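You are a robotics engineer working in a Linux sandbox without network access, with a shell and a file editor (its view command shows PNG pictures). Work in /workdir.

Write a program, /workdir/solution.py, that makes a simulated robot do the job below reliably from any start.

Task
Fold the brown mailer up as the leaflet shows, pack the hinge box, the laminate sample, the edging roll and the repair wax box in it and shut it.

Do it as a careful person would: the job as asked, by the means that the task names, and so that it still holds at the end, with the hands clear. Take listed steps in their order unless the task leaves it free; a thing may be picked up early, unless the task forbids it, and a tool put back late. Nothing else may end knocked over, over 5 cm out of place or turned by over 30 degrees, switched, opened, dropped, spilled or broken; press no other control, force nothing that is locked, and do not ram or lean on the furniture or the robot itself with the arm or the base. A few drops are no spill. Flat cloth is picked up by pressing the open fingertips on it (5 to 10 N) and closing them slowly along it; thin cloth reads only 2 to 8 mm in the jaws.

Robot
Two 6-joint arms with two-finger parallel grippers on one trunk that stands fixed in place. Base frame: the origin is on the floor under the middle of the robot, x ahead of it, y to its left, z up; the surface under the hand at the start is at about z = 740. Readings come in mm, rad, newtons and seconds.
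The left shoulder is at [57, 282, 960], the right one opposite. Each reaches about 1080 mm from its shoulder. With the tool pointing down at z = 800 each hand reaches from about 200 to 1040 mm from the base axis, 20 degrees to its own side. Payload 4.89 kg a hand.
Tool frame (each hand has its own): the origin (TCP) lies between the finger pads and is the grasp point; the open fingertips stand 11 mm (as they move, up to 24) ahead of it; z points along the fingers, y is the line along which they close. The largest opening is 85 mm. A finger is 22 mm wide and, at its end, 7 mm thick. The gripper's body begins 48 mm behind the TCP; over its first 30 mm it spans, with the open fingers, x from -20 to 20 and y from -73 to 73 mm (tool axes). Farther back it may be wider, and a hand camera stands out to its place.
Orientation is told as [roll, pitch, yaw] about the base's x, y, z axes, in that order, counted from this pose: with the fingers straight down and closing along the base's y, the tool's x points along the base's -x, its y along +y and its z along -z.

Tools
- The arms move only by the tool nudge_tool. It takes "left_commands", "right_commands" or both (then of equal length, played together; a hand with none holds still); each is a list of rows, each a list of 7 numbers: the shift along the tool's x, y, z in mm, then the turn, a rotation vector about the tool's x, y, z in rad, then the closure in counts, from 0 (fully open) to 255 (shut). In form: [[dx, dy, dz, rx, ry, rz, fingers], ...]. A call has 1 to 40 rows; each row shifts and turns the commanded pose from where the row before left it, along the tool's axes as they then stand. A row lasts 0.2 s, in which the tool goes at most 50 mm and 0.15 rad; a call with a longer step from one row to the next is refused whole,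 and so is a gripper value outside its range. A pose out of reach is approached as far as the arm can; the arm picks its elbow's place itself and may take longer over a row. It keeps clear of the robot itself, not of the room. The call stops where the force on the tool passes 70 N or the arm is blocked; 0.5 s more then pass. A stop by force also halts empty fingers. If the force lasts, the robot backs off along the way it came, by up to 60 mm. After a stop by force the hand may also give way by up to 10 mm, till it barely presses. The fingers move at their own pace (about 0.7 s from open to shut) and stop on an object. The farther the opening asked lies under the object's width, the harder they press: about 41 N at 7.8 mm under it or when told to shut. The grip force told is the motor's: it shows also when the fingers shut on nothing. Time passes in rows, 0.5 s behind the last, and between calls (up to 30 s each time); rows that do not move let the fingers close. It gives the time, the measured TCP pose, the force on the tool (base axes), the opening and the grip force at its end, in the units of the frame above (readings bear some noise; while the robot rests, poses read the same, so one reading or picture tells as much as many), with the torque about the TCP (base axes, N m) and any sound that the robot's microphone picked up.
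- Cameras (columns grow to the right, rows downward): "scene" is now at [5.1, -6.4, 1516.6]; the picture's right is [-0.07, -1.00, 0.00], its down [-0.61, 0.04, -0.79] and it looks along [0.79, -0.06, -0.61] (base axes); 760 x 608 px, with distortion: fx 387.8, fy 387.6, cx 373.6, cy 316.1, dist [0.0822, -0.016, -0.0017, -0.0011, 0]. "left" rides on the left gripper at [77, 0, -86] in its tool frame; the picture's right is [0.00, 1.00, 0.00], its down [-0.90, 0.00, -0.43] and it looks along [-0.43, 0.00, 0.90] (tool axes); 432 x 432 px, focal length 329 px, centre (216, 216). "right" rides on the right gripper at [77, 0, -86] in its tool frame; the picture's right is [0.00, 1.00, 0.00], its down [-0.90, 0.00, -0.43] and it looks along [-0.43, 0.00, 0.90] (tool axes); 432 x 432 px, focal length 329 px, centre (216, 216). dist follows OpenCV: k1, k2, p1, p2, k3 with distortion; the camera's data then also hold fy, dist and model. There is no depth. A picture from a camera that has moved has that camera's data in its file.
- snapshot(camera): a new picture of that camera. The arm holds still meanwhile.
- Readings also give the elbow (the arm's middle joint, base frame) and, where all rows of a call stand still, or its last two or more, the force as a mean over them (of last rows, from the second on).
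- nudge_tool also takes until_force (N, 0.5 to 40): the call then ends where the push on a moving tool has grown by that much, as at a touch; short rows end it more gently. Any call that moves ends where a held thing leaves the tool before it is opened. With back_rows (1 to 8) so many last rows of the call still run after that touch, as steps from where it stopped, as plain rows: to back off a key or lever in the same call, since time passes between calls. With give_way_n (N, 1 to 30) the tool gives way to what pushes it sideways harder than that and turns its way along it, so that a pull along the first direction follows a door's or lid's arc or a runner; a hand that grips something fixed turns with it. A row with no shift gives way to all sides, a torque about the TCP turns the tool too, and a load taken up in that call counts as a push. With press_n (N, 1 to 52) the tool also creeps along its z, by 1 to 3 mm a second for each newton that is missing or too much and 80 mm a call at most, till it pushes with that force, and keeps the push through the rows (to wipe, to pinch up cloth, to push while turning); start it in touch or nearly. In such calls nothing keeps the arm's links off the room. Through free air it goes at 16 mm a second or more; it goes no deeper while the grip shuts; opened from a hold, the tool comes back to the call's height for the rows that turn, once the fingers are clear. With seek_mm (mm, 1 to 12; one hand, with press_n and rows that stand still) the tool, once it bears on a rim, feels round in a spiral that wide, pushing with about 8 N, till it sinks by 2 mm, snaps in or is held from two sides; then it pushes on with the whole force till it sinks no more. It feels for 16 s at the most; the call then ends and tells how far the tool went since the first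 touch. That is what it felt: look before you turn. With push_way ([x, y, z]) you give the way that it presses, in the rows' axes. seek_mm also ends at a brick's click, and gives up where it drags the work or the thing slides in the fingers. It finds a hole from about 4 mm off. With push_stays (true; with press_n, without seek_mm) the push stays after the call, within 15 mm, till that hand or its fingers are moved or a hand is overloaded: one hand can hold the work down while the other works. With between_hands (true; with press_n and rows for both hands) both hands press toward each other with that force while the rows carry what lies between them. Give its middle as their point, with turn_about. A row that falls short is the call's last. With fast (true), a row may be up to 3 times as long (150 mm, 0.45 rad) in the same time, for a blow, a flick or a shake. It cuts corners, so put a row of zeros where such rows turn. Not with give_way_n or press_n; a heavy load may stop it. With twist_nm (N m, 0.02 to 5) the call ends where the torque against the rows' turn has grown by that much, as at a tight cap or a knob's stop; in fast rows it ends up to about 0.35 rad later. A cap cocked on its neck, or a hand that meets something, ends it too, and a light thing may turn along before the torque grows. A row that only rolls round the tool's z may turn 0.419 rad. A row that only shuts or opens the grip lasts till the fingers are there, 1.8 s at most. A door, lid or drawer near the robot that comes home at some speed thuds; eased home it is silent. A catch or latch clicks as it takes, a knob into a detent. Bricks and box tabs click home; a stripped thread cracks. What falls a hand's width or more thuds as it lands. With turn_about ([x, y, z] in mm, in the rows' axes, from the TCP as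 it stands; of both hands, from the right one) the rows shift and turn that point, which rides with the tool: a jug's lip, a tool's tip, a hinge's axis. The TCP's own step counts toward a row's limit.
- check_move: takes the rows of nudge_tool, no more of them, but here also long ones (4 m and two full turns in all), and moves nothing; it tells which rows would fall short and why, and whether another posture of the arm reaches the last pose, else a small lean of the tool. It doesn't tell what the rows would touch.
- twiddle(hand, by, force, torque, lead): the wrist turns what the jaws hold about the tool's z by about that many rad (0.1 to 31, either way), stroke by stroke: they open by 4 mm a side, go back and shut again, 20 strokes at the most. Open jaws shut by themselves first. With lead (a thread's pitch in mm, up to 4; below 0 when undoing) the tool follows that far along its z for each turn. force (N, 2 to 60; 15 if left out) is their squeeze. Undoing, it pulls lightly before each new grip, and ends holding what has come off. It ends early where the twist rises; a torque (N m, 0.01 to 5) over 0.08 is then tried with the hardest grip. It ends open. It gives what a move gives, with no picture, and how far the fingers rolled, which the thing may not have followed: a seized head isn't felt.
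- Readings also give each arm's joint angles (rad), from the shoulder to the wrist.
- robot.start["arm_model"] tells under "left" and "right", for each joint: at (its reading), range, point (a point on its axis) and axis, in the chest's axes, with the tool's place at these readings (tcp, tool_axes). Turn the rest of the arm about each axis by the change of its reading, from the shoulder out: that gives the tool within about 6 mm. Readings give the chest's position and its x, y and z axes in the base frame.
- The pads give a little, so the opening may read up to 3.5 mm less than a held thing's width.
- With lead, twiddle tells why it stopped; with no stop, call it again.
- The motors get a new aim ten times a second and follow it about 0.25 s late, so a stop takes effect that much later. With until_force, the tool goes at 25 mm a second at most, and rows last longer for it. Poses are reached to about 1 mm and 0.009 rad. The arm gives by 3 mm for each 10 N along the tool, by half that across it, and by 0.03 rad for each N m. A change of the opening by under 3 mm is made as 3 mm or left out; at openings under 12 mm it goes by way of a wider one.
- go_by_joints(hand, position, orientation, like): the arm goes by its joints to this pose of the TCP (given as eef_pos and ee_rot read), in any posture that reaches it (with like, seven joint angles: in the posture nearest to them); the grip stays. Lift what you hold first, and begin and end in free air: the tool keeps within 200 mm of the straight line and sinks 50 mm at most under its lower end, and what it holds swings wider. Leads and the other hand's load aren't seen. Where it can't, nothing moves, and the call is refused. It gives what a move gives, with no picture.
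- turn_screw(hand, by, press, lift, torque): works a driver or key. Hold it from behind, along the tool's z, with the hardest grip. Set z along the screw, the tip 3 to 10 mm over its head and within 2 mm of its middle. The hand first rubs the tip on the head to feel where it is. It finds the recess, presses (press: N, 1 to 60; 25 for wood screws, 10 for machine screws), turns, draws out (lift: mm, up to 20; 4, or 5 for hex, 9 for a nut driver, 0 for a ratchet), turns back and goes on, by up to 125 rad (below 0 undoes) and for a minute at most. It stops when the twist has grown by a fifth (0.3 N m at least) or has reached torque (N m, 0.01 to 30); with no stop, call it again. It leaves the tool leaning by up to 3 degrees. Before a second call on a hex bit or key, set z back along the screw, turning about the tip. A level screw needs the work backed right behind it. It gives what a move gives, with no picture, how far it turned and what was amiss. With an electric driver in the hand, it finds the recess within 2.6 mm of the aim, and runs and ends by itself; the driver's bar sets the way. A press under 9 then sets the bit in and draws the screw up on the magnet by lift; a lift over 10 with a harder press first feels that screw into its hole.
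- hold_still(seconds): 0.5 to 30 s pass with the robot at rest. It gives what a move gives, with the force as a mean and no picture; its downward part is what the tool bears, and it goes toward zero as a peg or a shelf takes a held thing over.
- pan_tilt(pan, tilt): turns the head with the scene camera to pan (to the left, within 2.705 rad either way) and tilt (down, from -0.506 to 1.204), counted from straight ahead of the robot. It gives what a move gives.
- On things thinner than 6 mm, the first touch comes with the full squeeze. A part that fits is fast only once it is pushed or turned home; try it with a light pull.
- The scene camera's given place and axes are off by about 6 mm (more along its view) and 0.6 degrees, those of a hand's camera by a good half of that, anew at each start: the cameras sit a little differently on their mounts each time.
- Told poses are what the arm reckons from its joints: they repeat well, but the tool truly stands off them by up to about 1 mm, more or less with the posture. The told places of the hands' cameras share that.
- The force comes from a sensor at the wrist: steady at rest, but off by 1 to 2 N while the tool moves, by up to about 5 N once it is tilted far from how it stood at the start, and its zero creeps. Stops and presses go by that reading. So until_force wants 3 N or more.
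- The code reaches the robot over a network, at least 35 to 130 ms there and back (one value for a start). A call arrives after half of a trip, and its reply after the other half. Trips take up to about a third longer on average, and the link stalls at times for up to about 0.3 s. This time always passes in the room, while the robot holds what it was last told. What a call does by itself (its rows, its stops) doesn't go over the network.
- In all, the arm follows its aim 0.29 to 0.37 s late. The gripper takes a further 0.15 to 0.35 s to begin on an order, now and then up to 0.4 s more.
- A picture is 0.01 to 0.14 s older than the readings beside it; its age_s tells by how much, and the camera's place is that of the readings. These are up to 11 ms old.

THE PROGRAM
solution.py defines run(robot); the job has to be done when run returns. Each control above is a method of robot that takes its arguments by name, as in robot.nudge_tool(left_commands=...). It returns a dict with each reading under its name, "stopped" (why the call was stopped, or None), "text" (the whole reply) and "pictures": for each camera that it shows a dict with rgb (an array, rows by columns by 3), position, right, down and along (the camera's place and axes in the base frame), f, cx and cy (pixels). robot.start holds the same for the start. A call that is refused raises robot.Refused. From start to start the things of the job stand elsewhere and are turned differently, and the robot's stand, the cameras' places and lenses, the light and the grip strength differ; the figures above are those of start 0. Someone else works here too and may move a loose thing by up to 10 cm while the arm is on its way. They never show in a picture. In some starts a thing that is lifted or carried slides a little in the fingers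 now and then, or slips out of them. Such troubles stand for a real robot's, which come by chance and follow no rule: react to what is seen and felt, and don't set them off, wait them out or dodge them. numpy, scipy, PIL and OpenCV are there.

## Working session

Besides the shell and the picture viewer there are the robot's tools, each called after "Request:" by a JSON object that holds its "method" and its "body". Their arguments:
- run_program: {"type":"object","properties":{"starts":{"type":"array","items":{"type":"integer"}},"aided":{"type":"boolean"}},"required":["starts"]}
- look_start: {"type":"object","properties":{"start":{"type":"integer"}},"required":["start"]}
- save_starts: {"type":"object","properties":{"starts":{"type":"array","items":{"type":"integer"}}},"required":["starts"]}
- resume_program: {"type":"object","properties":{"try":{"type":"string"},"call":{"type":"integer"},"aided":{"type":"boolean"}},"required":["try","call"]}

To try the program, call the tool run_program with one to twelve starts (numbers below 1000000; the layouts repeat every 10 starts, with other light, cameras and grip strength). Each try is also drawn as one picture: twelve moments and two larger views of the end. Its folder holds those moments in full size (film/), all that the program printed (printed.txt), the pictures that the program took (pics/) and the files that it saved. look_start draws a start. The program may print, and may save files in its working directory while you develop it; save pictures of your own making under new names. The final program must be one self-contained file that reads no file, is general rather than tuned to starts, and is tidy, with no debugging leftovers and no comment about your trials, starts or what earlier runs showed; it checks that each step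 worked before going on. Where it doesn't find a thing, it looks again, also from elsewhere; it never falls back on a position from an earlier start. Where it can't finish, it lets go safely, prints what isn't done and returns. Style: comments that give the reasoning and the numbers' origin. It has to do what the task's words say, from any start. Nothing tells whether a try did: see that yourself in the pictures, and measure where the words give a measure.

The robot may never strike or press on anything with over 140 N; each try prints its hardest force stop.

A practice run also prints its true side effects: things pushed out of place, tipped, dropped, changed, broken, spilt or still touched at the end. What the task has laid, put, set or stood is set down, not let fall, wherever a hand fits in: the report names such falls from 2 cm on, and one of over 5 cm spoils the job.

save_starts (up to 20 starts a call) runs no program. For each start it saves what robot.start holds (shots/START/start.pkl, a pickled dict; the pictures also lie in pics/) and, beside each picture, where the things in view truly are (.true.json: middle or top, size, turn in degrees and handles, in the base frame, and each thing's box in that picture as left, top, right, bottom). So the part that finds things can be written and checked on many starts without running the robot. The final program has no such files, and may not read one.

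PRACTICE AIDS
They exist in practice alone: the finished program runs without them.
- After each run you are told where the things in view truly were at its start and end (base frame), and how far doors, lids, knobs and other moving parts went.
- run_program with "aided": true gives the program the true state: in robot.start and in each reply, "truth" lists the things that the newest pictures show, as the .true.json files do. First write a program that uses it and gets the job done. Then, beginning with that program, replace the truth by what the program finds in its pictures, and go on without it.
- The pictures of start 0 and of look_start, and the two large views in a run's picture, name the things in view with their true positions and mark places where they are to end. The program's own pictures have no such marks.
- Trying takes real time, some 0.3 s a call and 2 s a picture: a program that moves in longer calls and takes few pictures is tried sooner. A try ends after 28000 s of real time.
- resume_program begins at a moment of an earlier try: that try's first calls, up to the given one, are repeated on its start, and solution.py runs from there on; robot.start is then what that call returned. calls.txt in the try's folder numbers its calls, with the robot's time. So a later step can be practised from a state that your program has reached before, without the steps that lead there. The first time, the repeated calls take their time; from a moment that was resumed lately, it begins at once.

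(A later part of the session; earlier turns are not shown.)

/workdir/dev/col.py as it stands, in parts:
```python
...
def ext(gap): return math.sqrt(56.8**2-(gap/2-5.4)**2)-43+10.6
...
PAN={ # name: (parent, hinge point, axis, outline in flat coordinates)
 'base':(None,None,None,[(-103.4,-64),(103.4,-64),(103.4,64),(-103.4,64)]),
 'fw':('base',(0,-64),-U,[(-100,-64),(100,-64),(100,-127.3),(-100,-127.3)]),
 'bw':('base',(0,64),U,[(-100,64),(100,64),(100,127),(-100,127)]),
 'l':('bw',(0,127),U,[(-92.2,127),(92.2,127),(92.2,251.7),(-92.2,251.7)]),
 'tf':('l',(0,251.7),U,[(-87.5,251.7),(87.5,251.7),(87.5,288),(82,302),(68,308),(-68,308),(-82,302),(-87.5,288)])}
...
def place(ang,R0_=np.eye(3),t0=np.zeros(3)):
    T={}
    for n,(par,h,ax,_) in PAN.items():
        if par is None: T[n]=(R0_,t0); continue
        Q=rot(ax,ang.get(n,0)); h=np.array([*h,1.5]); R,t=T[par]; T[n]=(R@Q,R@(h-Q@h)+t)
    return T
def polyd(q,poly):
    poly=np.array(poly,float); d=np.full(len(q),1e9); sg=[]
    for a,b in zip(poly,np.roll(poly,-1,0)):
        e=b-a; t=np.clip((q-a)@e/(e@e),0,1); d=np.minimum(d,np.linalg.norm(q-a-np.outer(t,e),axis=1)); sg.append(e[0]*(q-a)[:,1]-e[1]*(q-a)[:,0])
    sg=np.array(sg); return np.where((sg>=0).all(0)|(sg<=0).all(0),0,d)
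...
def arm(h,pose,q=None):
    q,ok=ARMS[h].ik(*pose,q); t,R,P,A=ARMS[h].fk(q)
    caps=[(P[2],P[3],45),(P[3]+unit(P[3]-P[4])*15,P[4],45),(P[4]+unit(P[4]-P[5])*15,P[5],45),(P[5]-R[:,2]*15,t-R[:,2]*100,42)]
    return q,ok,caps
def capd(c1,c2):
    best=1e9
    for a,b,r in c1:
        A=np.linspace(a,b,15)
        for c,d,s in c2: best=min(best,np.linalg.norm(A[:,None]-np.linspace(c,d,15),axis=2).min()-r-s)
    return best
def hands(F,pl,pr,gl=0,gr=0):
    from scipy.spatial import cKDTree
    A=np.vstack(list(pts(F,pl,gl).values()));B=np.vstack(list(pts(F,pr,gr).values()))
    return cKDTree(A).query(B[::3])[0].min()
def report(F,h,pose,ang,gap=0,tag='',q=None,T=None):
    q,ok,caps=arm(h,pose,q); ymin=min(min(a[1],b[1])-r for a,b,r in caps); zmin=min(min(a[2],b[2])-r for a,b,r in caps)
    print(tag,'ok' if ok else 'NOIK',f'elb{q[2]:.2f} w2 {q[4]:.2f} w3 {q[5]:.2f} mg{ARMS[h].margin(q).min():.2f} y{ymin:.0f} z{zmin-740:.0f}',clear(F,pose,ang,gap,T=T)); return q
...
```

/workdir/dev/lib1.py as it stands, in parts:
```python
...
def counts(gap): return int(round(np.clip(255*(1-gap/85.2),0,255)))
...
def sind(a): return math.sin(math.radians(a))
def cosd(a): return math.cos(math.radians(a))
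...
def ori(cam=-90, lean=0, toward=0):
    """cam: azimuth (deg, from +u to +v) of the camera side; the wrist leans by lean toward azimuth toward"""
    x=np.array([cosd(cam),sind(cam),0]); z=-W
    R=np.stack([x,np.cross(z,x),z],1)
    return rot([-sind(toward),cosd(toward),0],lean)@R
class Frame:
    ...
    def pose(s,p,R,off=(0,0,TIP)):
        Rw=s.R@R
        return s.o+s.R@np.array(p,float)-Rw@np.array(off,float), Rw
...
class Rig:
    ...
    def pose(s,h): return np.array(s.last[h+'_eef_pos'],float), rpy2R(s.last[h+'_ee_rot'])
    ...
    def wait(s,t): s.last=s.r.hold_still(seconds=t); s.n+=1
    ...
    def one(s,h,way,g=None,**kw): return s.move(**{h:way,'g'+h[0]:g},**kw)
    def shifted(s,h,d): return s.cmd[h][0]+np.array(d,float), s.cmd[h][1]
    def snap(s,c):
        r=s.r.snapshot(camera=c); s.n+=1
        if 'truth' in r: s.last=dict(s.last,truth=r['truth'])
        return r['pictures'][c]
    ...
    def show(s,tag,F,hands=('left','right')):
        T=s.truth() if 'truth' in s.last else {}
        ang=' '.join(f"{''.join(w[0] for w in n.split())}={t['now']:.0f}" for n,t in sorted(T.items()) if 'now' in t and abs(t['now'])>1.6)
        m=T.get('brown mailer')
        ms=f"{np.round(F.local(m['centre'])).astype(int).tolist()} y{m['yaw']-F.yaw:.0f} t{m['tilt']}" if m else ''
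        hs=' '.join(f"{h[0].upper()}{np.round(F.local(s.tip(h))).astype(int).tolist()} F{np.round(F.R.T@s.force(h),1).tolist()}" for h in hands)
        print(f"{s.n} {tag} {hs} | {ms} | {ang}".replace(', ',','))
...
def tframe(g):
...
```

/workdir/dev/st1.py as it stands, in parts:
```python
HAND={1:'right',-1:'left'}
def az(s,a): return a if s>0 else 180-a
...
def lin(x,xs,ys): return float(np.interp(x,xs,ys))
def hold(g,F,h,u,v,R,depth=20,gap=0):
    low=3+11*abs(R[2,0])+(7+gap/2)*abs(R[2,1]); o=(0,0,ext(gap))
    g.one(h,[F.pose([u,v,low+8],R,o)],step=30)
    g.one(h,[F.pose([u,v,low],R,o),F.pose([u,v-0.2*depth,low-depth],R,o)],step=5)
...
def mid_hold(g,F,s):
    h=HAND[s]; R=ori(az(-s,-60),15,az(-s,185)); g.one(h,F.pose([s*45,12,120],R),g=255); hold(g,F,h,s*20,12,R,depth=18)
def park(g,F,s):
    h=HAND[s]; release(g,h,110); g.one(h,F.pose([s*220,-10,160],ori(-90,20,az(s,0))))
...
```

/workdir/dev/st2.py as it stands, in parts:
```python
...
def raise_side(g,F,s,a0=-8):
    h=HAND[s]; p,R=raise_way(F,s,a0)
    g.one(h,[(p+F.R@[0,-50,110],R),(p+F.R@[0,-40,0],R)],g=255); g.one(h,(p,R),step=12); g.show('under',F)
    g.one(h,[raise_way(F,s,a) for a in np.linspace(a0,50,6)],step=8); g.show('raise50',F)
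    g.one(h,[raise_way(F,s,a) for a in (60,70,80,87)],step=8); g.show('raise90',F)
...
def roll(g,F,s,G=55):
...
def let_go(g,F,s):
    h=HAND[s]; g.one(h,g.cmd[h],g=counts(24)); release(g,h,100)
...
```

```bash
cd /workdir && cat dev/col.py && cat /tmp/t.py; cat runs/032_start4/printed.txt | head -60; ls runs/032_start4 runs/032_start4/film runs/032_start4/pics
```

```text
"""offline clearance model: gripper surface points against card panels"""
import numpy as np, cv2, math
from lib1 import *
from kin import ARMS
def boxpts(c,h,R=np.eye(3),s=3.5):
    ax=[np.linspace(-a,a,max(2,int(2*a/s)+1)) for a in h]; P=[]
    for k in range(3):
        g=np.meshgrid(*[ax[i] if i!=k else np.array([-h[k],h[k]]) for i in range(3)]); P.append(np.stack([x.ravel() for x in g],1))
    return np.vstack(P)@R.T+c
def link(a,b,hx,t):
    a=np.array([0,*a]);b=np.array([0,*b]); d=b-a; L=np.linalg.norm(d); z=d/L; R=np.stack([U,np.cross(z,U),z],1)
    return boxpts((a+b)/2,(hx,t,L/2+t*0.7),R)
def cyl(c,axis,r,h,s=6):
    axis=unit(axis); x=unit(np.cross(axis,[.3,.5,.81])); y=np.cross(axis,x)
    a,t=np.meshgrid(np.arange(0,6.28,s/r),np.linspace(-h,h,int(2*h/s)+2)); a=a.ravel();t=t.ravel()
    return c+np.outer(np.cos(a)*r,x)+np.outer(np.sin(a)*r,y)+np.outer(t,axis)
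def ext(gap): return math.sqrt(56.8**2-(gap/2-5.4)**2)-43+10.6
_c={}
def hand(gap):
    if gap in _c: return _c[gap]
    Z=-138.4; a=math.radians(40.8)-math.asin((gap/2-5.4)/56.8)
    def r(y,z): return y*math.cos(a)-z*math.sin(a), y*math.sin(a)+z*math.cos(a)
    e=ext(gap); parts={}
    pad=boxpts([0,gap/2+3.5,e-19],(11,3.5,19),s=2)
    k0=np.array([30.6,54.9+Z]); k1=k0+r(31.5,-3.8); k2=k0+r(37.6,43.3); i0=np.array([12.7,61.4+Z]); i1=np.array([gap/2+7.3,e-45])
    fin=np.vstack([boxpts([0,gap/2+9,e-24],(7.5,3,18),s=2),link(i1,k2,7.5,6),link((gap/2+10,e-25),k2,7.5,4)])
    lk=np.vstack([link(k0,k1,13,6),link(k1,k2,13.5,6),link(i0,i1,19.5,5)])
    m=np.array([1,-1,1])
    parts['pad']=np.vstack([pad,pad*m]); parts['fin']=np.vstack([fin,fin*m]); parts['link']=np.vstack([lk,lk*m])
    parts['body']=np.vstack([boxpts([0,0,-66],(20,25,18)),boxpts([0,0,-95],(30,38,12)),cyl(np.array([0,0,-200.]),W,42,95),boxpts([-45,0,-104],(10,18,18))])
    Rc=rot(V,-25.5); parts['cam']=np.vstack([boxpts(np.array([77,0,-86])-Rc@[0,0,12],(22,22,13),Rc),boxpts([55,0,-118],(25,15,5))])
    _c[gap]=parts; return parts
def mirror(p): return [(-u,v) for u,v in p]
EARF=[(100,-67.5),(159.5,-67.5),(159.5,-109.5),(135,-123),(100,-125.5)]
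PAN={ # name: (parent, hinge point, axis, outline in flat coordinates)
 'base':(None,None,None,[(-103.4,-64),(103.4,-64),(103.4,64),(-103.4,64)]),
 'fw':('base',(0,-64),-U,[(-100,-64),(100,-64),(100,-127.3),(-100,-127.3)]),
 'bw':('base',(0,64),U,[(-100,64),(100,64),(100,127),(-100,127)]),
 'l':('bw',(0,127),U,[(-92.2,127),(92.2,127),(92.2,251.7),(-92.2,251.7)]),
 'tf':('l',(0,251.7),U,[(-87.5,251.7),(87.5,251.7),(87.5,288),(82,302),(68,308),(-68,308),(-82,302),(-87.5,288)])}
for s,n in ((1,'r'),(-1,'l')):
    f=(lambda p:p) if s>0 else mirror
    PAN[n+'fe']=('fw',(100*s,0),-V*s,f(EARF)); PAN[n+'be']=('bw',(100*s,0),-V*s,f([(u,-v) for u,v in EARF]))
    PAN[n+'ow']=('base',(103.4*s,0),-V*s,f([(103.4,-65.5),(166.3,-65.5),(166.3,65.5),(103.4,65.5)]))
    PAN[n+'wt']=(n+'ow',(166.3*s,0),-V*s,f([(166.3,-61.5),(173.1,-61.5),(173.1,61.5),(166.3,61.5)]))
    PAN[n+'iw']=(n+'wt',(173.1*s,0),-V*s,f([(173.1,-61.5),(233.7,-58.5),(233.7,58.5),(173.1,61.5)]))
    PAN[n+'lw']=('l',(92.2*s,0),-V*s,f([(92.2,128),(110,136),(132,155),(146.5,181),(146.5,225),(92.2,244)]))
def place(ang,R0_=np.eye(3),t0=np.zeros(3)):
    T={}
    for n,(par,h,ax,_) in PAN.items():
        if par is None: T[n]=(R0_,t0); continue
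        Q=rot(ax,ang.get(n,0)); h=np.array([*h,1.5]); R,t=T[par]; T[n]=(R@Q,R@(h-Q@h)+t)
    return T
def polyd(q,poly):
    poly=np.array(poly,float); d=np.full(len(q),1e9); sg=[]
    for a,b in zip(poly,np.roll(poly,-1,0)):
        e=b-a; t=np.clip((q-a)@e/(e@e),0,1); d=np.minimum(d,np.linalg.norm(q-a-np.outer(t,e),axis=1)); sg.append(e[0]*(q-a)[:,1]-e[1]*(q-a)[:,0])
    sg=np.array(sg); return np.where((sg>=0).all(0)|(sg<=0).all(0),0,d)
def pts(F,pose,gap=0):
    p,R=pose; return {k:(P@R.T+p-F.o)@F.R for k,P in hand(gap).items()}
def clear(F,pose,ang,gap=0,lim=12,T=None):
    T=T or place(ang); out=[]
    for k,P in pts(F,pose,gap).items():
        for n,(R,t) in T.items():
            q=(P-t)@R; m=np.abs(q[:,2]-1.5)<lim+2
            if not m.any(): continue
            d=np.hypot(polyd(q[m,:2],PAN[n][3]),q[m,2]-1.5).min()-1.5
            if d<lim: out.append(f'{k}-{n}:{d:.0f}')
        if P[:,2].min()<lim: out.append(f'{k}-table:{P[:,2].min():.0f}')
    return ' '.join(out)
def arm(h,pose,q=None):
    q,ok=ARMS[h].ik(*pose,q); t,R,P,A=ARMS[h].fk(q)
    caps=[(P[2],P[3],45),(P[3]+unit(P[3]-P[4])*15,P[4],45),(P[4]+unit(P[4]-P[5])*15,P[5],45),(P[5]-R[:,2]*15,t-R[:,2]*100,42)]
    return q,ok,caps
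def capd(c1,c2):
    best=1e9
    for a,b,r in c1:
        A=np.linspace(a,b,15)
        for c,d,s in c2: best=min(best,np.linalg.norm(A[:,None]-np.linspace(c,d,15),axis=2).min()-r-s)
    return best
def hands(F,pl,pr,gl=0,gr=0):
    from scipy.spatial import cKDTree
    A=np.vstack(list(pts(F,pl,gl).values()));B=np.vstack(list(pts(F,pr,gr).values()))
    return cKDTree(A).query(B[::3])[0].min()
def report(F,h,pose,ang,gap=0,tag='',q=None,T=None):
    q,ok,caps=arm(h,pose,q); ymin=min(min(a[1],b[1])-r for a,b,r in caps); zmin=min(min(a[2],b[2])-r for a,b,r in caps)
    print(tag,'ok' if ok else 'NOIK',f'elb{q[2]:.2f} w2 {q[4]:.2f} w3 {q[5]:.2f} mg{ARMS[h].margin(q).min():.2f} y{ymin:.0f} z{zmin-740:.0f}',clear(F,pose,ang,gap,T=T)); return q
def draw(F,items,ang,name='/tmp/v.png',T=None):
    T=T or place(ang); ims=[]
    for ex,ey,oy in ((U,V,330),(U,W,520),(V,W,520)):
        im=np.full((600,640,3),255,np.uint8); f=lambda P:np.stack([320+1.2*P@ex,oy+30-1.2*P@ey],-1).astype(np.int32)
        for pose,gap in items:
            for (k,P),c in zip(pts(F,pose,gap).items(),[(0,0,255),(0,120,0),(90,90,90),(170,170,170),(255,120,0)]):
                for x,y in f(P):
                    if 0<=x<640 and 0<=y<600: im[y,x]=c
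        for n,(R,t) in T.items(): cv2.polylines(im,[f(np.array([[u,v,1.5] for u,v in PAN[n][3]])@R.T+t)],True,(30,90,160),1)
        ims.append(im)
    cv2.imwrite(name,np.hstack(ims))
import sys; sys.path.insert(0,'/workdir/dev')
from col import *
from scipy.spatial import cKDTree
exec(open('/workdir/dev/st1.py').read()); exec(open('/workdir/dev/st2.py').read())
F=Frame(658,3,-90)
def cloud(poses): return cKDTree(np.vstack([np.vstack(list(pts(F,p,G).values()))[::2] for p,G in poses]))
def panels(A):
    T=place(A); P=[]
    for n,(R,t) in T.items():
        if n=='base': continue
        o=np.array(PAN[n][3]); u,v=np.meshgrid(np.arange(o[:,0].min(),o[:,0].max()+1,3),np.arange(o[:,1].min(),o[:,1].max()+1,3)); q=np.stack([u.ravel(),v.ravel()],1)
        q=q[polyd(q,o)==0]; P.append(np.c_[q,np.full(len(q),1.5)]@R.T+t)
    return np.vstack(P)
A=dict(bw=90,fw=90,l=-22,rlw=29,llw=29,rbe=88,rfe=88,lbe=88,lfe=88,low=45,row=45)
pan=[panels(A)]+[panels(dict(A,rbe=a,rfe=a)) for a in (110,130,162)]
stage={'ears':(cloud([(ear_way(F,1,f,a),0) for f in (1,-1) for a in (90,120,140,162)]),np.vstack(pan)),
 'roll':(cloud([(chain_way(F,1,c,55),55) for c in (0,30,60,90)]+[(F.pose([uo-Gn/2,-22,w],RV,(0,0,ext(Gn))),Gn) for Gn,w,uo in ((55,56,111),(55,42,108),(33,27,105),(8,25,105))]+[(raise_way(F,1,a),0) for a in (0,45,90)]),np.vstack([panels(A)]+[panels(dict(A,row=90,rwt=90,riw=a)) for a in (0,30,60,90)]))}
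H=np.vstack(list(hand(0).values()))[::3]
for name,(other,pn) in stage.items():
    pt=cKDTree(pn); res=[]
    for u in (-30,-20,-10,0,10):
      for v in (-10,0,10,20):
        for cam in (-90,-120,-150,-180,-60):
          for lean in (15,25,35):
            for tw in (180,200,160):
                R=ori(cam,lean,tw); p,Rw=F.pose([u,v,5],R); P=(H@Rw.T+p-F.o)@F.R
                a=pt.query(P,distance_upper_bound=60)[0].min()-1.5; b=other.query(P,distance_upper_bound=80)[0].min()
                res.append((min(a,b*.7),a,b,u,v,cam,lean,tw))
    res.sort(reverse=True); print(name)
    for r in res[:10]: print(np.round(r,0))
[657.3   4.5 740. ] -89.1
126 look  | [-1,0,1] y0 t0 | bw=91 fw=91 lfe=90 liw=100 low=90 lwt=79 l=-20 rbe=87 rfe=88
[657.    4.2 740. ] -89.0
134 look  | [0,0,1] y0 t0 | bw=91 fw=91 lfe=90 liw=100 low=90 lwt=79 l=-20 rbe=87 rfe=88 rlw=29
136 under L[-21,12,4] F[-1.7,-1.3,29.4] R[153,-59,-27] F[-0.4,-2.6,-0.3] | [0,0,1] y0 t0 | bw=91 fw=91 lfe=90 liw=100 low=90 lwt=79 rfe=88
137 raise50 L[-21,12,4] F[-1.4,-0.4,28.9] R[150,-60,22] F[0.3,-5.0,-3.1] | [0,0,1] y0 t0 | bw=91 fw=91 lfe=90 liw=100 low=90 lwt=79 rfe=88 row=47
138 raise90 L[-21,12,4] F[-1.9,-1.1,29.6] R[116,-60,46] F[4.7,-2.4,-3.4] | [0,0,1] y0 t0 | bw=90 fw=91 lfe=90 liw=100 low=90 lwt=79 rfe=89 riw=-10 row=86 rwt=-12
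140 opened L[-20,15,3] F[4.6,9.5,26.9] R[144,-28,107] F[3.8,-6.9,-2.2] | [1,17,2] y11 t0 | bw=88 fw=91 lfe=90 liw=100 low=90 lwt=79 rfe=90 riw=2 row=89 rwt=3
141 ch90 L[-20,15,4] F[3.8,10.9,26.3] R[86,-24,62] F[2.9,-10.4,3.6] | [-1,25,1] y16 t0 | bw=88 fw=91 lfe=90 liw=100 low=90 lwt=79 rfe=90 riw=13 row=87 rwt=49
142 roll13 L[-19,13,3] F[6.1,6.8,26.3] R[90,-8,31] F[-18.1,-10.3,30.0] | [-2,31,1] y22 t0 | bw=87 fw=90 lfe=90 liw=100 low=90 lwt=79 rfe=88 riw=10 row=66 rwt=94
143 pinch 38.1 15.5 L[-19,13,3] F[7.4,6.6,26.4] R[91,-8,31] F[-20.5,-11.0,28.8] | [-2,31,1] y22 t0 | bw=87 fw=89 lfe=90 liw=100 low=90 lwt=79 rfe=88 riw=9 row=66 rwt=94
144 down3 L[-19,13,3] F[7.0,7.0,25.8] R[94,-7,23] F[-10.1,-12.6,43.2] | [-2,31,1] y22 t0 | bw=87 fw=88 lfe=90 liw=100 low=90 lwt=79 rfe=88 riw=9 row=65 rwt=97
145 down-2 L[-19,13,3] F[7.2,7.5,25.1] R[94,-7,23] F[-8.1,-14.2,54.1] | [-2,31,1] y22 t0 | bw=87 fw=88 lfe=90 liw=100 low=90 lwt=79 rfe=88 riw=9 row=65 rwt=97
149 pinch 42.0 11.3 L[-19,13,3] F[5.5,4.8,28.2] R[96,-8,24] F[-12.1,-1.2,-0.8] | [-3,32,1] y23 t0 | bw=88 fw=86 lfe=90 liw=100 low=90 lwt=79 rfe=88 riw=8 row=65 rwt=97
150 down12 L[-19,13,3] F[5.7,5.8,27.1] R[95,-7,24] F[-11.8,-6.5,25.6] | [-3,32,1] y23 t0 | bw=88 fw=86 lfe=90 liw=100 low=90 lwt=79 rfe=88 riw=8 row=65 rwt=97
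151 down7 L[-19,13,3] F[6.1,6.9,26.4] R[95,-7,23] F[-10.1,-8.2,35.5] | [-3,32,1] y23 t0 | bw=88 fw=86 lfe=90 liw=100 low=90 lwt=79 rfe=88 riw=8 row=65 rwt=97
152 down2 L[-19,13,3] F[6.1,7.1,25.8] R[95,-6,23] F[-9.2,-9.9,44.7] | [-3,32,1] y23 t0 | bw=88 fw=87 lfe=90 liw=100 low=90 lwt=79 rfe=88 riw=8 row=65 rwt=97
153 down-3 L[-19,13,3] F[6.4,7.6,25.3] R[95,-5,23] F[-7.7,-11.5,55.4] | [-3,32,1] y23 t0 | bw=88 fw=87 lfe=90 liw=100 low=90 lwt=79 rfe=88 riw=8 row=65 rwt=97
False
TEXT 163 ['stopped in row 3 (right hand): the held thing left the tool; the commanded pose is now the measured one']
[740.3  13.4 740. ] -52.0
165 look  | [0,0,1] y-0 t0 | bw=88 fw=88 lwt=79 l=-26 rbe=87 rfe=87 riw=5 rlw=74 row=61
[740.3  13.3 740. ] -52.1
167 look  | [0,0,1] y0 t0 | liw=100 low=90 lwt=79 rbe=87 rfe=87 riw=5 rlw=74 row=61 rwt=93
runs/032_start4:
calls.txt
cmd.pkl
film
film.png
pics
printed.txt
solution.py

runs/032_start4/film:
00_243s.png
01_257s.png
02_262s.png
03_262s.png
04_274s.png
05_290s.png
06_290s.png
07_310s.png
08_328s.png
09_341s.png
10_343s.png
11_343s.png

runs/032_start4/pics:
166_scene.json
166_scene.png
167_scene.json
167_scene.png
175_scene.json
175_scene.png
209_scene.json
209_scene.png
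211_scene.json
211_scene.png
```

View /workdir/runs/032_start4/film.png

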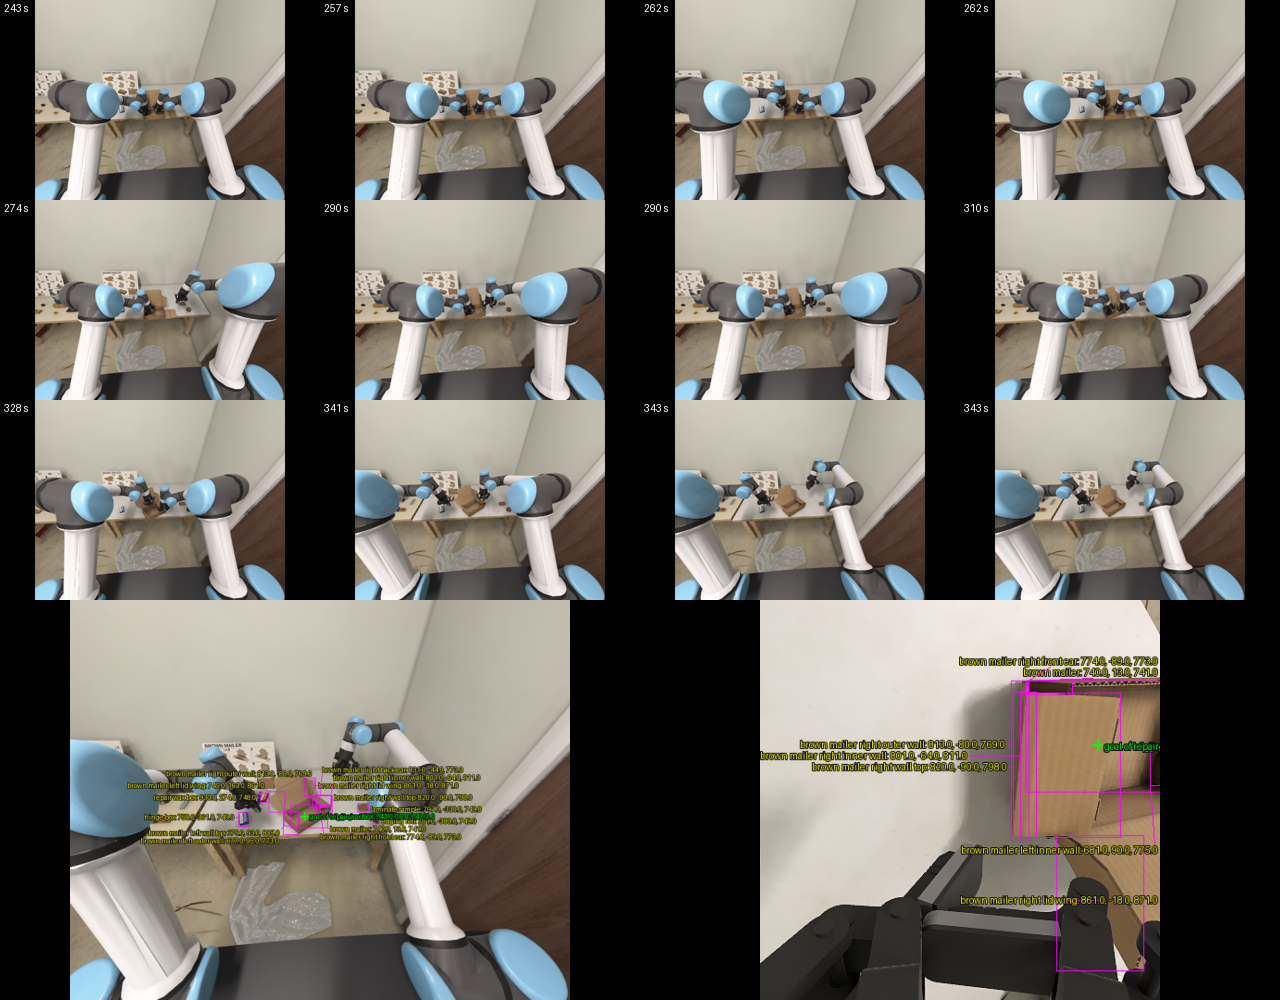

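```bash
cd /workdir && sed -n 120,145p runs/032_start4/calls.txt | cut -c1-200; grep -n "lw=" runs/0[12]*/printed.txt | cut -c1-220 | head -20
```

```text
120 257.0 s hold_still
121 258.2 s nudge_tool
122 260.3 s nudge_tool
123 261.1 s nudge_tool
124 262.1 s nudge_tool
125 262.2 s snapshot
126 262.3 s snapshot
127 263.7 s nudge_tool
128 264.9 s nudge_tool
129 266.1 s nudge_tool
130 268.6 s nudge_tool
131 271.2 s nudge_tool
132 272.6 s nudge_tool
133 274.4 s nudge_tool
134 274.5 s snapshot
135 278.1 s nudge_tool
136 279.6 s nudge_tool
137 282.4 s nudge_tool
138 284.4 s nudge_tool
139 287.1 s nudge_tool
140 290.0 s nudge_tool
141 294.2 s nudge_tool
142 298.0 s nudge_tool
143 299.2 s nudge_tool
144 301.4 s nudge_tool
145 302.5 s nudge_tool
runs/013_start4/printed.txt:7:6 let go L[-42.6,-106.3,39.7] F[0.4,0.5,-2.2] R[95.3,198.7,16.8] F[-0.1,-1.0,-1.9] | [-0.0,-3.0,20.0] y-0 t13 | bw=-1 fw=-1 lfe=1 rlw=2
runs/013_start4/printed.txt:12:10 hold L[-48.1,-20.9,4.5] F[1.0,4.5,14.5] R[95.3,198.7,16.7] F[0.5,-0.7,-2.7] | [-1.0,-3.0,2.0] y1 t0 | bw=12 lfe=1 low=1 l=4 rlw=31
runs/013_start4/printed.txt:14:11 arc40 L[-48.3,-21.2,4.5] F[0.6,4.8,13.5] R[95.7,176.5,78.8] F[0.5,0.1,-3.2] | [-2.0,-3.0,2.0] y1 t0 | bw=34 lfe=1 low=1 l=8 rlw=30
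runs/013_start4/printed.txt:16:12 arc90 L[-48.2,-21.3,4.7] F[-1.3,2.7,14.3] R[95.2,77.0,137.8] F[0.6,1.2,-1.4] | [-1.0,-4.0,1.0] y1 t0 | bw=84 lfe=1 low=1 l=8 rlw=17
runs/013_start4/printed.txt:18:13 arc120 L[-49.6,-23.3,4.6] F[-5.5,-4.0,15.1] R[50.1,52.3,56.9] F[2.2,5.1,3.8] | [-5.0,-5.0,1.0] y3 t0 | bw=111 lfe=1 l=-9 rlw=16
runs/013_start4/printed.txt:20:15 away L[-232.9,-60.9,70.5] F[0.5,0.4,-1.6] R[49.7,50.5,53.9] F[0.1,0.9,0.7] | [-11.0,-33.0,3.0] y-4 t1 | bw=87 lfe=1 l=4 rlw=15 row=1
runs/013_start4/printed.txt:22:16 140 L[-232.8,-60.7,70.7] F[0.6,0.4,-1.8] R[49.5,34.7,48.8] F[0.2,0.7,9.4] | [-8.0,-40.0,2.0] y-1 t1 | bw=91 l=7 rlw=20 row=1
runs/013_start4/printed.txt:24:17 down L[-232.8,-60.9,70.9] F[0.6,0.2,-1.4] R[50.6,34.6,46.6] F[2.1,-0.2,17.2] | [-7.0,-41.0,3.0] y-0 t1 | bw=91 l=7 rlw=20 row=1
runs/013_start4/printed.txt:26:18 down L[-232.8,-61.0,71.0] F[0.5,0.5,-1.6] R[51.5,35.1,44.9] F[2.0,-0.2,22.9] | [-7.0,-41.0,3.0] y-0 t1 | bw=91 l=8 rlw=20 row=1
runs/013_start4/printed.txt:28:19 down L[-232.8,-61.1,71.3] F[0.8,0.5,-1.7] R[52.0,35.0,43.0] F[3.1,-0.2,29.5] | [-7.0,-42.0,3.0] y-0 t1 | bw=91 l=8 rlw=20 row=1
runs/013_start4/printed.txt:30:20 down L[-232.8,-61.2,71.4] F[0.5,0.4,-1.8] R[52.0,35.3,41.2] F[4.0,-1.7,36.2] | [-6.0,-43.0,3.0] y1 t1 | bw=90 l=9 rlw=20 row=1
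runs/013_start4/printed.txt:32:22 120 L[-232.8,-60.6,70.8] F[0.8,0.4,-1.7] R[50.0,50.2,53.2] F[-0.2,0.1,1.3] | [-6.0,-43.0,3.0] y1 t1 | bw=86 l=6 rlw=19 row=1
runs/013_start4/printed.txt:36:25 hold L[-47.8,-21.4,4.6] F[0.9,2.2,14.7] R[50.0,50.0,53.5] F[-0.5,-0.0,0.3] | [-6.0,-42.0,1.0] y-0 t0 | bw=86 llw=-1 l=5 rlw=18 row=1
runs/013_start4/printed.txt:38:26 rel L[-47.8,-21.5,4.6] F[0.1,2.0,15.0] R[230.8,109.2,91.4] F[-0.8,0.3,-0.4] | [-6.0,-42.0,1.0] y-0 t0 | bw=48 lfe=1 llw=-1 l=1 rlw=16
runs/013_start4/printed.txt:39:27 rel L[-47.8,-21.5,4.6] F[0.1,2.0,15.0] R[230.8,109.2,91.4] F[-0.8,0.3,-0.4] | [-6.0,-42.0,1.0] y-0 t0 | bw=48 lfe=1 llw=-1 l=1 rlw=16
runs/014_start4/printed.txt:14:17 let go L[-35.6,-112.3,39.2] F[0.5,-0.2,-1.9] R[110.8,198.7,13.8] F[-0.2,-0.7,-1.6] | [-5.0,-1.0,15.0] y3 t9 | bw=-1 fw=-2 lfe=1 rlw=1
runs/014_start4/printed.txt:15:21 hold L[-35.8,14.8,6.4] F[-1.1,5.0,15.7] R[110.8,198.5,13.4] F[0.0,-0.6,-2.6] | [-7.0,-1.0,1.0] y4 t0 | bw=10 lbe=1 lfe=1 low=1 l=5 rlw=14
runs/014_start4/printed.txt:16:22 arc40 L[-35.8,14.8,6.4] F[-1.2,4.9,15.6] R[111.4,173.4,80.6] F[0.5,1.4,-3.6] | [-7.0,-1.0,1.0] y4 t0 | bw=26 lbe=1 lfe=1 low=1 l=7 rlw=44
runs/014_start4/printed.txt:18:24 arc40 L[-35.7,14.5,6.4] F[-0.8,3.8,16.0] R[110.7,172.1,80.8] F[-0.2,-0.6,-0.5] | [-7.0,-1.0,1.0] y4 t0 | bw=7 lbe=1 lfe=1 low=1 l=-2 rlw=26
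runs/014_start4/printed.txt:19:25 out L[-35.7,14.5,6.4] F[-2.0,4.0,16.0] R[175.4,172.3,101.0] F[-0.9,0.3,-1.0] | [-7.0,-1.0,1.0] y4 t0 | bw=7 lbe=1 lfe=1 low=1 rlw=26
```

```bash
cd /workdir && cat > /tmp/t2.py <<'E'
import sys; sys.path.insert(0,'/workdir/dev')
from col import *
from scipy.spatial import cKDTree
exec(open('/workdir/dev/st1.py').read()); exec(open('/workdir/dev/st2.py').read())
F=Frame(658,3,-90)
def panel_pts(A,names,st=2):
    T=place(A); P=[]
    for n in names:
        R,t=T[n]
        o=np.array(PAN[n][3]); u,v=np.meshgrid(np.arange(o[:,0].min(),o[:,0].max()+1,st),np.arange(o[:,1].min(),o[:,1].max()+1,st)); q=np.stack([u.ravel(),v.ravel()],1)
        q=q[polyd(q,o)==0]; P.append(np.c_[q,np.full(len(q),1.5)]@R.T+t)
    return np.vstack(P)
for l,w in ((-20,29),(-20,0),(-30,10),(-35,29),(-30,0)):
    A=dict(bw=91,fw=90,l=l,rlw=w)
    t=cKDTree(panel_pts(A,['rlw','l']))
    print(l,w,[round(t.query(panel_pts(dict(A,row=a),['riw','rwt']))[0].min()-3) for a in (50,60,70,75,80,90)])
E
python3 /tmp/t2.py
cat >> dev/st2.py <<'E'
def wing_back(g,F,s):
    h=HAND[s]; R=ori(-90,15,az(s,-60))
    g.one(h,[F.pose([s*135,0,150],R),F.pose([s*128,25,112],R)],g=255)
    g.one(h,F.pose([s*128,100,104],R),step=12,rest=5); g.show('wing',F)
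    g.one(h,[F.pose([s*128,25,112],R)],step=20); g.show('wingback',F)
E
cat > dev/run.py <<'E'
def look(g):
    g.snap('scene'); F=tframe(g); print(F.o.round(1),round(F.yaw,1)); g.show('look',F,()); return F
def run(robot):
    g=Rig(robot,('031_start4',125)); F=look(g)
    g.one('left',F.pose([-220,-10,160],ori(-90,20,180))); park(g,F,1); mid_hold(g,F,-1); F=look(g)
    wing_back(g,F,1); F=look(g)
    raise_side(g,F,1); print(roll(g,F,1)); park(g,F,-1)
    g.one('right',g.shifted('right',[70,0,0]),step=15); let_go(g,F,1); F=look(g); g.one('right',F.pose([220,-10,160],ori(-90,20,0))); look(g)
E
./mk
```

```text
-20 29 [41, 25, 5, -2, -2, -2]
-20 0 [35, 21, 9, 7, 4, 2]
-30 10 [36, 21, 9, 5, 3, 1]
-35 29 [41, 26, 9, 2, -1, -1]
-30 0 [35, 22, 12, 9, 6, 3]
```

Request:
{"method": "resume_program", "body": {"try": "031_start4", "call": 125, "aided": true}}

```text
start 4: the program ran to its end; ended at 320 s after 34 calls; force stops 0; side effects: none; picture: runs/033_start4/film.png
truly, at the start (base frame, mm): brown mailer middle [745.0, 28.0, 741.0], turned -101.0 degrees; hinge box middle [750.0, 361.0, 749.0], turned -165.0 degrees; brown mailer inside top [749.0, 28.0, 743.0], turned -101.0 degrees; laminate sample middle [797.0, -330.0, 749.0], turned -84.0 degrees; edging roll middle [701.0, -380.0, 749.0], turned 41.0 degrees; repair wax box middle [930.0, 274.0, 748.0], turned 171.0 degrees; brown mailer left front ear middle [678.0, 173.0, 741.0], turned to -0.0 degrees (shut 90.0, open 0.0); brown mailer left wall top middle [778.0, 195.0, 741.0], turned to 0.0 degrees (shut 90.0, open 0.0); brown mailer left outer wall middle [771.0, 161.0, 741.0], turned to 0.0 degrees (shut 90.0, open 0.0); brown mailer left inner wall middle [784.0,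 229.0, 741.0], turned to 0.0 degrees (shut 90.0, open 0.0); brown mailer front wall middle [652.0, 47.0, 741.0], turned to 0.0 degrees (shut 90.0, open 0.0); brown mailer right inner wall middle [706.0, -172.0, 741.0], turned to 0.0 degrees (shut 90.0, open 0.0); brown mailer right wall top middle [713.0, -138.0, 741.0], turned to 0.0 degrees (shut 90.0, open 0.0); brown mailer left back ear middle [862.0, 137.0, 741.0], turned to 0.0 degrees (shut 90.0, open 0.0); brown mailer right outer wall middle [719.0, -104.0, 741.0], turned to 0.0 degrees (shut 90.0, open 0.0); brown mailer right back ear middle [813.0, -116.0, 741.0], turned to 0.0 degrees (shut 90.0, open 0.0)
truly, at the end (base frame, mm): brown mailer middle [729.0, 3.0, 741.0], turned -89.0 degrees; hinge box middle [750.0, 361.0, 749.0], turned -165.0 degrees; brown mailer inside top [733.0, 3.0, 743.0], turned -89.0 degrees; laminate sample middle [797.0, -330.0, 749.0], turned -84.0 degrees; edging roll middle [701.0, -380.0, 749.0], turned 41.0 degrees; repair wax box middle [930.0, 274.0, 748.0], turned 171.0 degrees; brown mailer right lid wing middle [826.0, -111.0, 861.0], turned to -2.9 degrees (shut 90.0, open 0.0); brown mailer right wall top middle [731.0, -97.0, 805.0], turned to 83.0 degrees (shut 90.0, open 0.0); brown mailer left wall top middle [728.0, 104.0, 805.0], turned to 79.0 degrees (shut 90.0, open 0.0); brown mailer right outer wall middle [731.0, -100.0, 773.0], turned to 89.6 degrees (shut 90.0, open 0.0); brown mailer right inner wall middle [731.0, -93.0, 774.0], turned to 96.3 degrees (shut 90.0, open 0.0); brown mailer left outer wall middle [728.0, 107.0, 773.0], turned to 89.7 degrees (shut 90.0, open 0.0); brown mailer left inner wall middle [728.0, 100.0, 775.0], turned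 to 100.2 degrees (shut 90.0, open 0.0); brown mailer left lid wing middle [821.0, 120.0, 862.0], turned to 1.3 degrees (shut 90.0, open 0.0); brown mailer lid middle [822.0, 5.0, 860.0], turned to -25.9 degrees (shut 90.0, open 0.0); brown mailer tuck flap middle [863.0, 6.0, 941.0], turned to -0.0 degrees (shut 90.0, open 0.0)
truly, parts that move: brown mailer left front ear turns from 90 (shut) to 0 (open) degrees: -0 at the start, -0 to -0 on the way, -0 at the end; brown mailer left wall top turns from 90 (shut) to 0 (open) degrees: 0 at the start, 0 to 79.1 on the way, 79 at the end; brown mailer left outer wall turns from 90 (shut) to 0 (open) degrees: 0 at the start, 0 to 89.7 on the way, 89.7 at the end; brown mailer left inner wall turns from 90 (shut) to 0 (open) degrees: 0 at the start, 0 to 100.2 on the way, 100.2 at the end; brown mailer front wall turns from 90 (shut) to 0 (open) degrees: 0 at the start, 0 to 91.2 on the way, 90.8 at the end; brown mailer right inner wall turns from 90 (shut) to 0 (open) degrees: 0 at the start, 0 to 109.3 on the way, 96.3 at the end; brown mailer right wall top turns from 90 (shut) to 0 (open) degrees: 0 at the start, 0 to 83.2 on the way, 83 at the end; brown mailer left back ear turns from 90 (shut) to 0 (open) degrees: 0 at the start, 0 to 0 on the way, 0 at the end
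[657.3   4.5 740. ] -89.1
126 look  | [-1,0,1] y0 t0 | bw=91 fw=91 liw=100 low=90 lwt=79 l=-20 rbe=87 rfe=88
[657.    4.2 740. ] -89.0
134 look  | [0,0,1] y0 t0 | bw=91 fw=91 liw=100 low=90 lwt=79 l=-20 rbe=87 rfe=88 rlw=29
136 wing L[-20,12,3] F[-4.1,-1.1,30.0] R[128,101,103] F[0.1,-0.9,0.5] | [0,0,1] y0 t0 | bw=86 fw=91 liw=100 low=90 lwt=79 l=-35 rbe=87 rfe=88 rlw=-14
137 wingback L[-20,12,3] F[-4.2,-0.7,29.4] R[128,26,110] F[-0.2,-0.3,-1.2] | [0,0,1] y0 t0 | bw=88 fw=91 liw=100 low=90 lwt=79 l=-26 rbe=87 rfe=88 rlw=-3
[656.8   4.2 740. ] -89.2
138 look  | [0,0,1] y0 t0 | bw=88 fw=91 liw=100 low=90 lwt=79 l=-26 rbe=87 rfe=88 rlw=-3
140 under L[-20,12,3] F[-4.0,-1.1,30.3] R[153,-59,-28] F[-0.7,-2.7,-0.5] | [0,0,1] y0 t0 | bw=88 fw=91 liw=100 low=90 lwt=79 l=-26 rfe=88
141 raise50 L[-20,12,3] F[-3.3,0.0,29.5] R[150,-60,22] F[0.3,-4.2,-3.6] | [0,0,1] y0 t0 | bw=88 fw=91 liw=100 low=90 lwt=79 rbe=87 rfe=88 row=46
142 raise90 L[-20,12,3] F[-3.5,-0.1,29.4] R[114,-60,46] F[0.7,-0.9,-1.7] | [0,0,1] y0 t0 | bw=88 fw=91 liw=100 low=90 lwt=79 rbe=89 rfe=90 row=88
144 opened L[-20,12,3] F[-3.3,-0.3,29.9] R[142,-21,110] F[0.2,0.9,-0.5] | [0,0,1] y0 t0 | bw=88 fw=91 liw=100 low=90 lwt=79 rfe=90 riw=4 rlw=-3 row=88 rwt=4
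145 ch90 L[-20,12,3] F[-3.4,-0.3,29.9] R[87,-21,60] F[1.1,1.0,2.0] | [0,0,1] y0 t0 | bw=88 fw=91 liw=100 low=90 lwt=79 rbe=90 rfe=90 riw=12 row=90 rwt=82
146 roll13 L[-20,12,3] F[-1.1,1.7,28.8] R[97,-8,17] F[-3.2,-3.2,4.3] | [0,1,1] y0 t0 | bw=88 fw=91 liw=100 low=90 lwt=79 rbe=90 rfe=90 riw=98 row=89 rwt=74
147 pinch 9.1 30.8 L[-20,12,3] F[-1.2,1.7,28.5] R[100,-8,17] F[-0.9,-3.3,5.2] | [0,1,1] y0 t0 | bw=87 fw=91 liw=100 low=90 lwt=79 rbe=90 rfe=90 riw=109 row=90 rwt=71
TEXT 148 ['heard: click, click']
148 down3 L[-20,12,3] F[-0.9,2.7,27.9] R[101,-7,12] F[1.3,-5.9,24.4] | [0,1,1] y0 t0 | bw=88 fw=91 liw=100 low=90 lwt=79 rbe=90 rfe=90 riw=97 row=90 rwt=83
True
[729.    3.1 740. ] -89.0
157 look  | [0,0,1] y-0 t0 | bw=89 fw=91 l=-26 rbe=90 rfe=90 riw=96 rlw=-3 row=90 rwt=83
[729.3   3.3 740. ] -89.2
159 look  | [0,0,1] y0 t0 | liw=100 low=90 lwt=79 rbe=90 rfe=90 riw=96 rlw=-3 row=90 rwt=83
```

```bash
cd /workdir && cat dev/kin.py && cat > dev/st3.py <<'E'
HINGE=np.array([0,64,64.5])
def lid_axes(b): return np.array([0,-cosd(b),sind(b)]),np.array([0,-sind(b),-cosd(b)])
def wing_way(F,s,ph,b,gap=0):
    e,m=lid_axes(b); n=s*sind(ph)*U-cosd(ph)*m
    R=ori(az(s,lin(ph,[30,130],[-90,-60])),lin(ph,[30,130],[50,35]),az(s,lin(ph,[0,60,140],[0,-10,-60])))
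    r=lin(ph,[0,90],[38,42])
    p=HINGE+lin(ph,[0,90],[52,62])*e+s*(92.2+r*cosd(ph))*U+r*sind(ph)*m+n*(gap+1.5+11*abs(n@R[:,0])+7*abs(n@R[:,1]))
    return F.pose(p,R)
def wing_lid(ph): return lin(ph,[0,40,100,150],[112,100,104,112])
def wide_hold(g,F,s):
    h=HAND[s]; R=ori(-90,15,az(s,-40)); g.one(h,F.pose([s*15,-25,110],R),g=counts(60)); hold(g,F,h,s*8,-15,R,gap=60)
def wing(g,F,s,top=165):
    h=HAND[s]; p,R=wing_way(F,s,0,128,8)
    g.one(h,[F.pose([s*220,20,160],R),(p+F.R@[s*60,0,30],R)],g=255); g.one(h,(p,R),step=20); g.show('behind',F)
    for phs in ((0,15,30),(45,60,75,90),(105,120,135),(150,top)):
        g.one(h,[wing_way(F,s,a,wing_lid(a)) for a in phs],step=10); g.show(f'wing{phs[-1]}',F)
    g.wait(3); g.show('dwelt',F)
    g.one(h,[wing_way(F,s,a,wing_lid(a)) for a in (140,120,100,80,60)],step=20); g.one(h,g.shifted(h,F.R@[s*70,-20,40])); g.show('wingout',F)
E
cat > /tmp/t.py <<'E'
import sys; sys.path.insert(0,'/workdir/dev')
from col import *
from scipy.spatial import cKDTree
for k in (1,2,3): exec(open(f'/workdir/dev/st{k}.py').read())
F=Frame(729,3,-90)
TRAY=dict(bw=90,fw=90,rbe=90,rfe=90,lbe=90,lfe=90,low=90,row=90,lwt=82,rwt=82,liw=97,riw=97)
R=ori(-90,15,az(-1,-40)); hp=F.pose([-8,-15,3+11*abs(R[2,0])+37*abs(R[2,1])],R,(0,0,ext(60)))
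report(F,'left',hp,dict(TRAY,l=-22),60,'hold')
q=None
q=report(F,'right',wing_way(F,1,0,128,8),dict(TRAY,l=-30),0,'start',q)
for a in (0,15,30,45,60,75,90,105,120,135,150,165):
    b=wing_lid(a); p=wing_way(F,1,a,b)
    q=report(F,'right',p,dict(TRAY,l=90-b,rlw=a),0,f'{a} hands {hands(F,hp,p,60,0):.0f} arms {capd(arm("left",hp)[2],arm("right",p,q)[2]):.0f}',q)
E
python3 /tmp/t.py
```

```text
import pickle,numpy as np
from scipy.spatial.transform import Rotation as Rot
M=pickle.load(open('/workdir/shots/0/start.pkl','rb'))['arm_model']
IDX=[0,1,3,4,5,6]
def rod(a,t):
    K=np.array([[0,-a[2],a[1]],[a[2],0,-a[0]],[-a[1],a[0],0]]); return np.eye(3)+np.sin(t)*K+(1-np.cos(t))*K@K
class Arm:
    def __init__(s,h):
        m=M[h]; s.q0=np.array(m['at'])[IDX]; s.P=np.array(m['point'])[IDX]+[0,0,960]; s.A=np.array(m['axis'])[IDX]
        s.A/=np.linalg.norm(s.A,axis=1)[:,None]; s.rng=np.array(m['range'])[IDX]; s.tcp=np.array(m['tcp'])+[0,0,960]; s.R=np.array(m['tool_axes']).T
    def fk(s,q):
        R=np.eye(3); t=np.zeros(3); P=[];A=[]
        for i in range(6):
            p=R@s.P[i]+t; a=R@s.A[i]; P.append(p);A.append(a)
            Q=rod(a,q[i]-s.q0[i]); R=Q@R; t=Q@(t-p)+p
        return R@s.tcp+t,R@s.R,np.array(P),np.array(A)
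    def ik(s,p,R,q=None,it=60):
        q=s.q0.copy() if q is None else q.copy()
        for k in range(it):
            t,Q,P,A=s.fk(q)
            e=np.r_[(p-t)/300,Rot.from_matrix(R@Q.T).as_rotvec()]
            if np.abs(e).max()<1e-4: break
            J=np.vstack([np.cross(A,t-P).T/300,A.T])
            dq=J.T@np.linalg.solve(J@J.T+1e-4*np.eye(6),e)
            dq*=min(1,0.25/np.abs(dq).max()); q=np.clip(q+dq,s.rng[:,0],s.rng[:,1])
        return q,np.abs(e).max()<2e-3
    def margin(s,q): return np.minimum(q-s.rng[:,0],s.rng[:,1]-q)
ARMS={h:Arm(h) for h in ('left','right')}
hold ok elb1.50 w2 1.44 w3 0.35 mg1.13 y-7 z85 pad-base:0 pad-table:3 fin-base:5 fin-table:8 link-lwt:10 link-liw:10
start ok elb1.19 w2 0.70 w3 -0.09 mg1.02 y-512 z130 pad-rlw:6 fin-rlw:-1 link-rlw:-1
0 hands 132 arms 211 ok elb1.25 w2 0.70 w3 -0.09 mg1.08 y-512 z145 pad-rlw:-1 fin-rlw:-1 link-rlw:-0
15 hands 126 arms 208 ok elb1.34 w2 0.70 w3 -0.08 mg1.13 y-514 z152 pad-rlw:-0 fin-rlw:-1 link-rlw:3
30 hands 117 arms 202 ok elb1.43 w2 0.70 w3 -0.05 mg1.18 y-514 z158 pad-rlw:-0 fin-rlw:2 link-rlw:8
45 hands 106 arms 190 ok elb1.50 w2 0.74 w3 -0.09 mg1.22 y-504 z165 pad-rlw:-0 fin-rlw:1 link-rlw:12
60 hands 96 arms 177 ok elb1.55 w2 0.79 w3 -0.13 mg1.25 y-490 z173 pad-rlw:-0 fin-rlw:0
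75 hands 83 arms 157 ok elb1.63 w2 0.87 w3 -0.11 mg1.23 y-468 z180 pad-rlw:-0 fin-rlw:-1
90 hands 74 arms 137 ok elb1.68 w2 0.98 w3 -0.13 mg1.18 y-444 z186 pad-rlw:-0 fin-rlw:-0
105 hands 66 arms 119 ok elb1.70 w2 1.11 w3 -0.16 mg1.16 y-431 z190 pad-rlw:-0 fin-rlw:2
120 hands 61 arms 99 ok elb1.68 w2 1.24 w3 -0.21 mg1.18 y-417 z194 pad-rlw:-0 fin-rlw:4
135 hands 50 arms 80 ok elb1.64 w2 1.37 w3 -0.24 mg1.22 y-402 z195 pad-rlw:-0 fin-rlw:5
150 hands 41 arms 69 ok elb1.59 w2 1.41 w3 -0.23 mg1.27 y-393 z192 pad-rlw:-0 fin-rlw:7
165 hands 37 arms 65 ok elb1.56 w2 1.41 w3 -0.23 mg1.25 y-390 z189 pad-l:10 pad-rlw:-0 fin-rlw:6
```

```bash
cd /workdir && sed -i 's/az(s,lin(ph,\[0,60,140\],\[0,-10,-60\]))/az(s,lin(ph,[0,60,140],[18,0,-55]))/' dev/st3.py && python3 /tmp/t.py && cat > dev/run.py <<'E'
def look(g):
    g.snap('scene'); F=tframe(g); print(F.o.round(1),round(F.yaw,1)); g.show('look',F,()); return F
def run(robot):
    g=Rig(robot,('033_start4',159)); F=look(g)
    wide_hold(g,F,-1); g.show('hold',F); wing(g,F,1); F=look(g); park(g,F,-1)
    wide_hold(g,F,1); wing(g,F,-1); F=look(g); g.wait(10); F=look(g)
E
./mk
```

```text
hold ok elb1.50 w2 1.44 w3 0.35 mg1.13 y-7 z85 pad-base:0 pad-table:3 fin-base:5 fin-table:8 link-lwt:10 link-liw:10
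start ok elb0.80 w2 0.77 w3 -0.21 mg0.77 y-504 z130 pad-rlw:12 fin-rlw:7 link-rlw:1
0 hands 134 arms 221 ok elb0.89 w2 0.77 w3 -0.21 mg0.86 y-504 z145 pad-rlw:-1 fin-rlw:-1 link-rlw:1
15 hands 127 arms 217 ok elb1.06 w2 0.75 w3 -0.20 mg1.02 y-510 z152 pad-rlw:-0 fin-rlw:3 link-rlw:4
30 hands 118 arms 210 ok elb1.21 w2 0.73 w3 -0.17 mg1.10 y-512 z158 pad-rlw:-0 fin-rlw:3 link-rlw:9
45 hands 107 arms 197 ok elb1.33 w2 0.75 w3 -0.19 mg1.17 y-505 z165 pad-rlw:-0 fin-rlw:2
60 hands 96 arms 183 ok elb1.42 w2 0.78 w3 -0.20 mg1.22 y-493 z173 pad-rlw:-0 fin-rlw:1
75 hands 83 arms 163 ok elb1.55 w2 0.83 w3 -0.17 mg1.27 y-474 z180 pad-rlw:-0 fin-rlw:-0
90 hands 74 arms 144 ok elb1.63 w2 0.92 w3 -0.17 mg1.24 y-452 z186 pad-rlw:-0 fin-rlw:0
105 hands 67 arms 125 ok elb1.66 w2 1.04 w3 -0.18 mg1.20 y-436 z190 pad-rlw:-0 fin-rlw:2
120 hands 62 arms 105 ok elb1.66 w2 1.17 w3 -0.22 mg1.20 y-422 z194 pad-rlw:-0 fin-rlw:4
135 hands 55 arms 85 ok elb1.63 w2 1.31 w3 -0.25 mg1.23 y-407 z195 pad-rlw:-0 fin-rlw:5
150 hands 46 arms 75 ok elb1.59 w2 1.35 w3 -0.23 mg1.27 y-398 z192 pad-rlw:-0 fin-rlw:7
165 hands 42 arms 71 ok elb1.56 w2 1.36 w3 -0.23 mg1.25 y-395 z189 pad-l:10 pad-rlw:-0 fin-rlw:5
```

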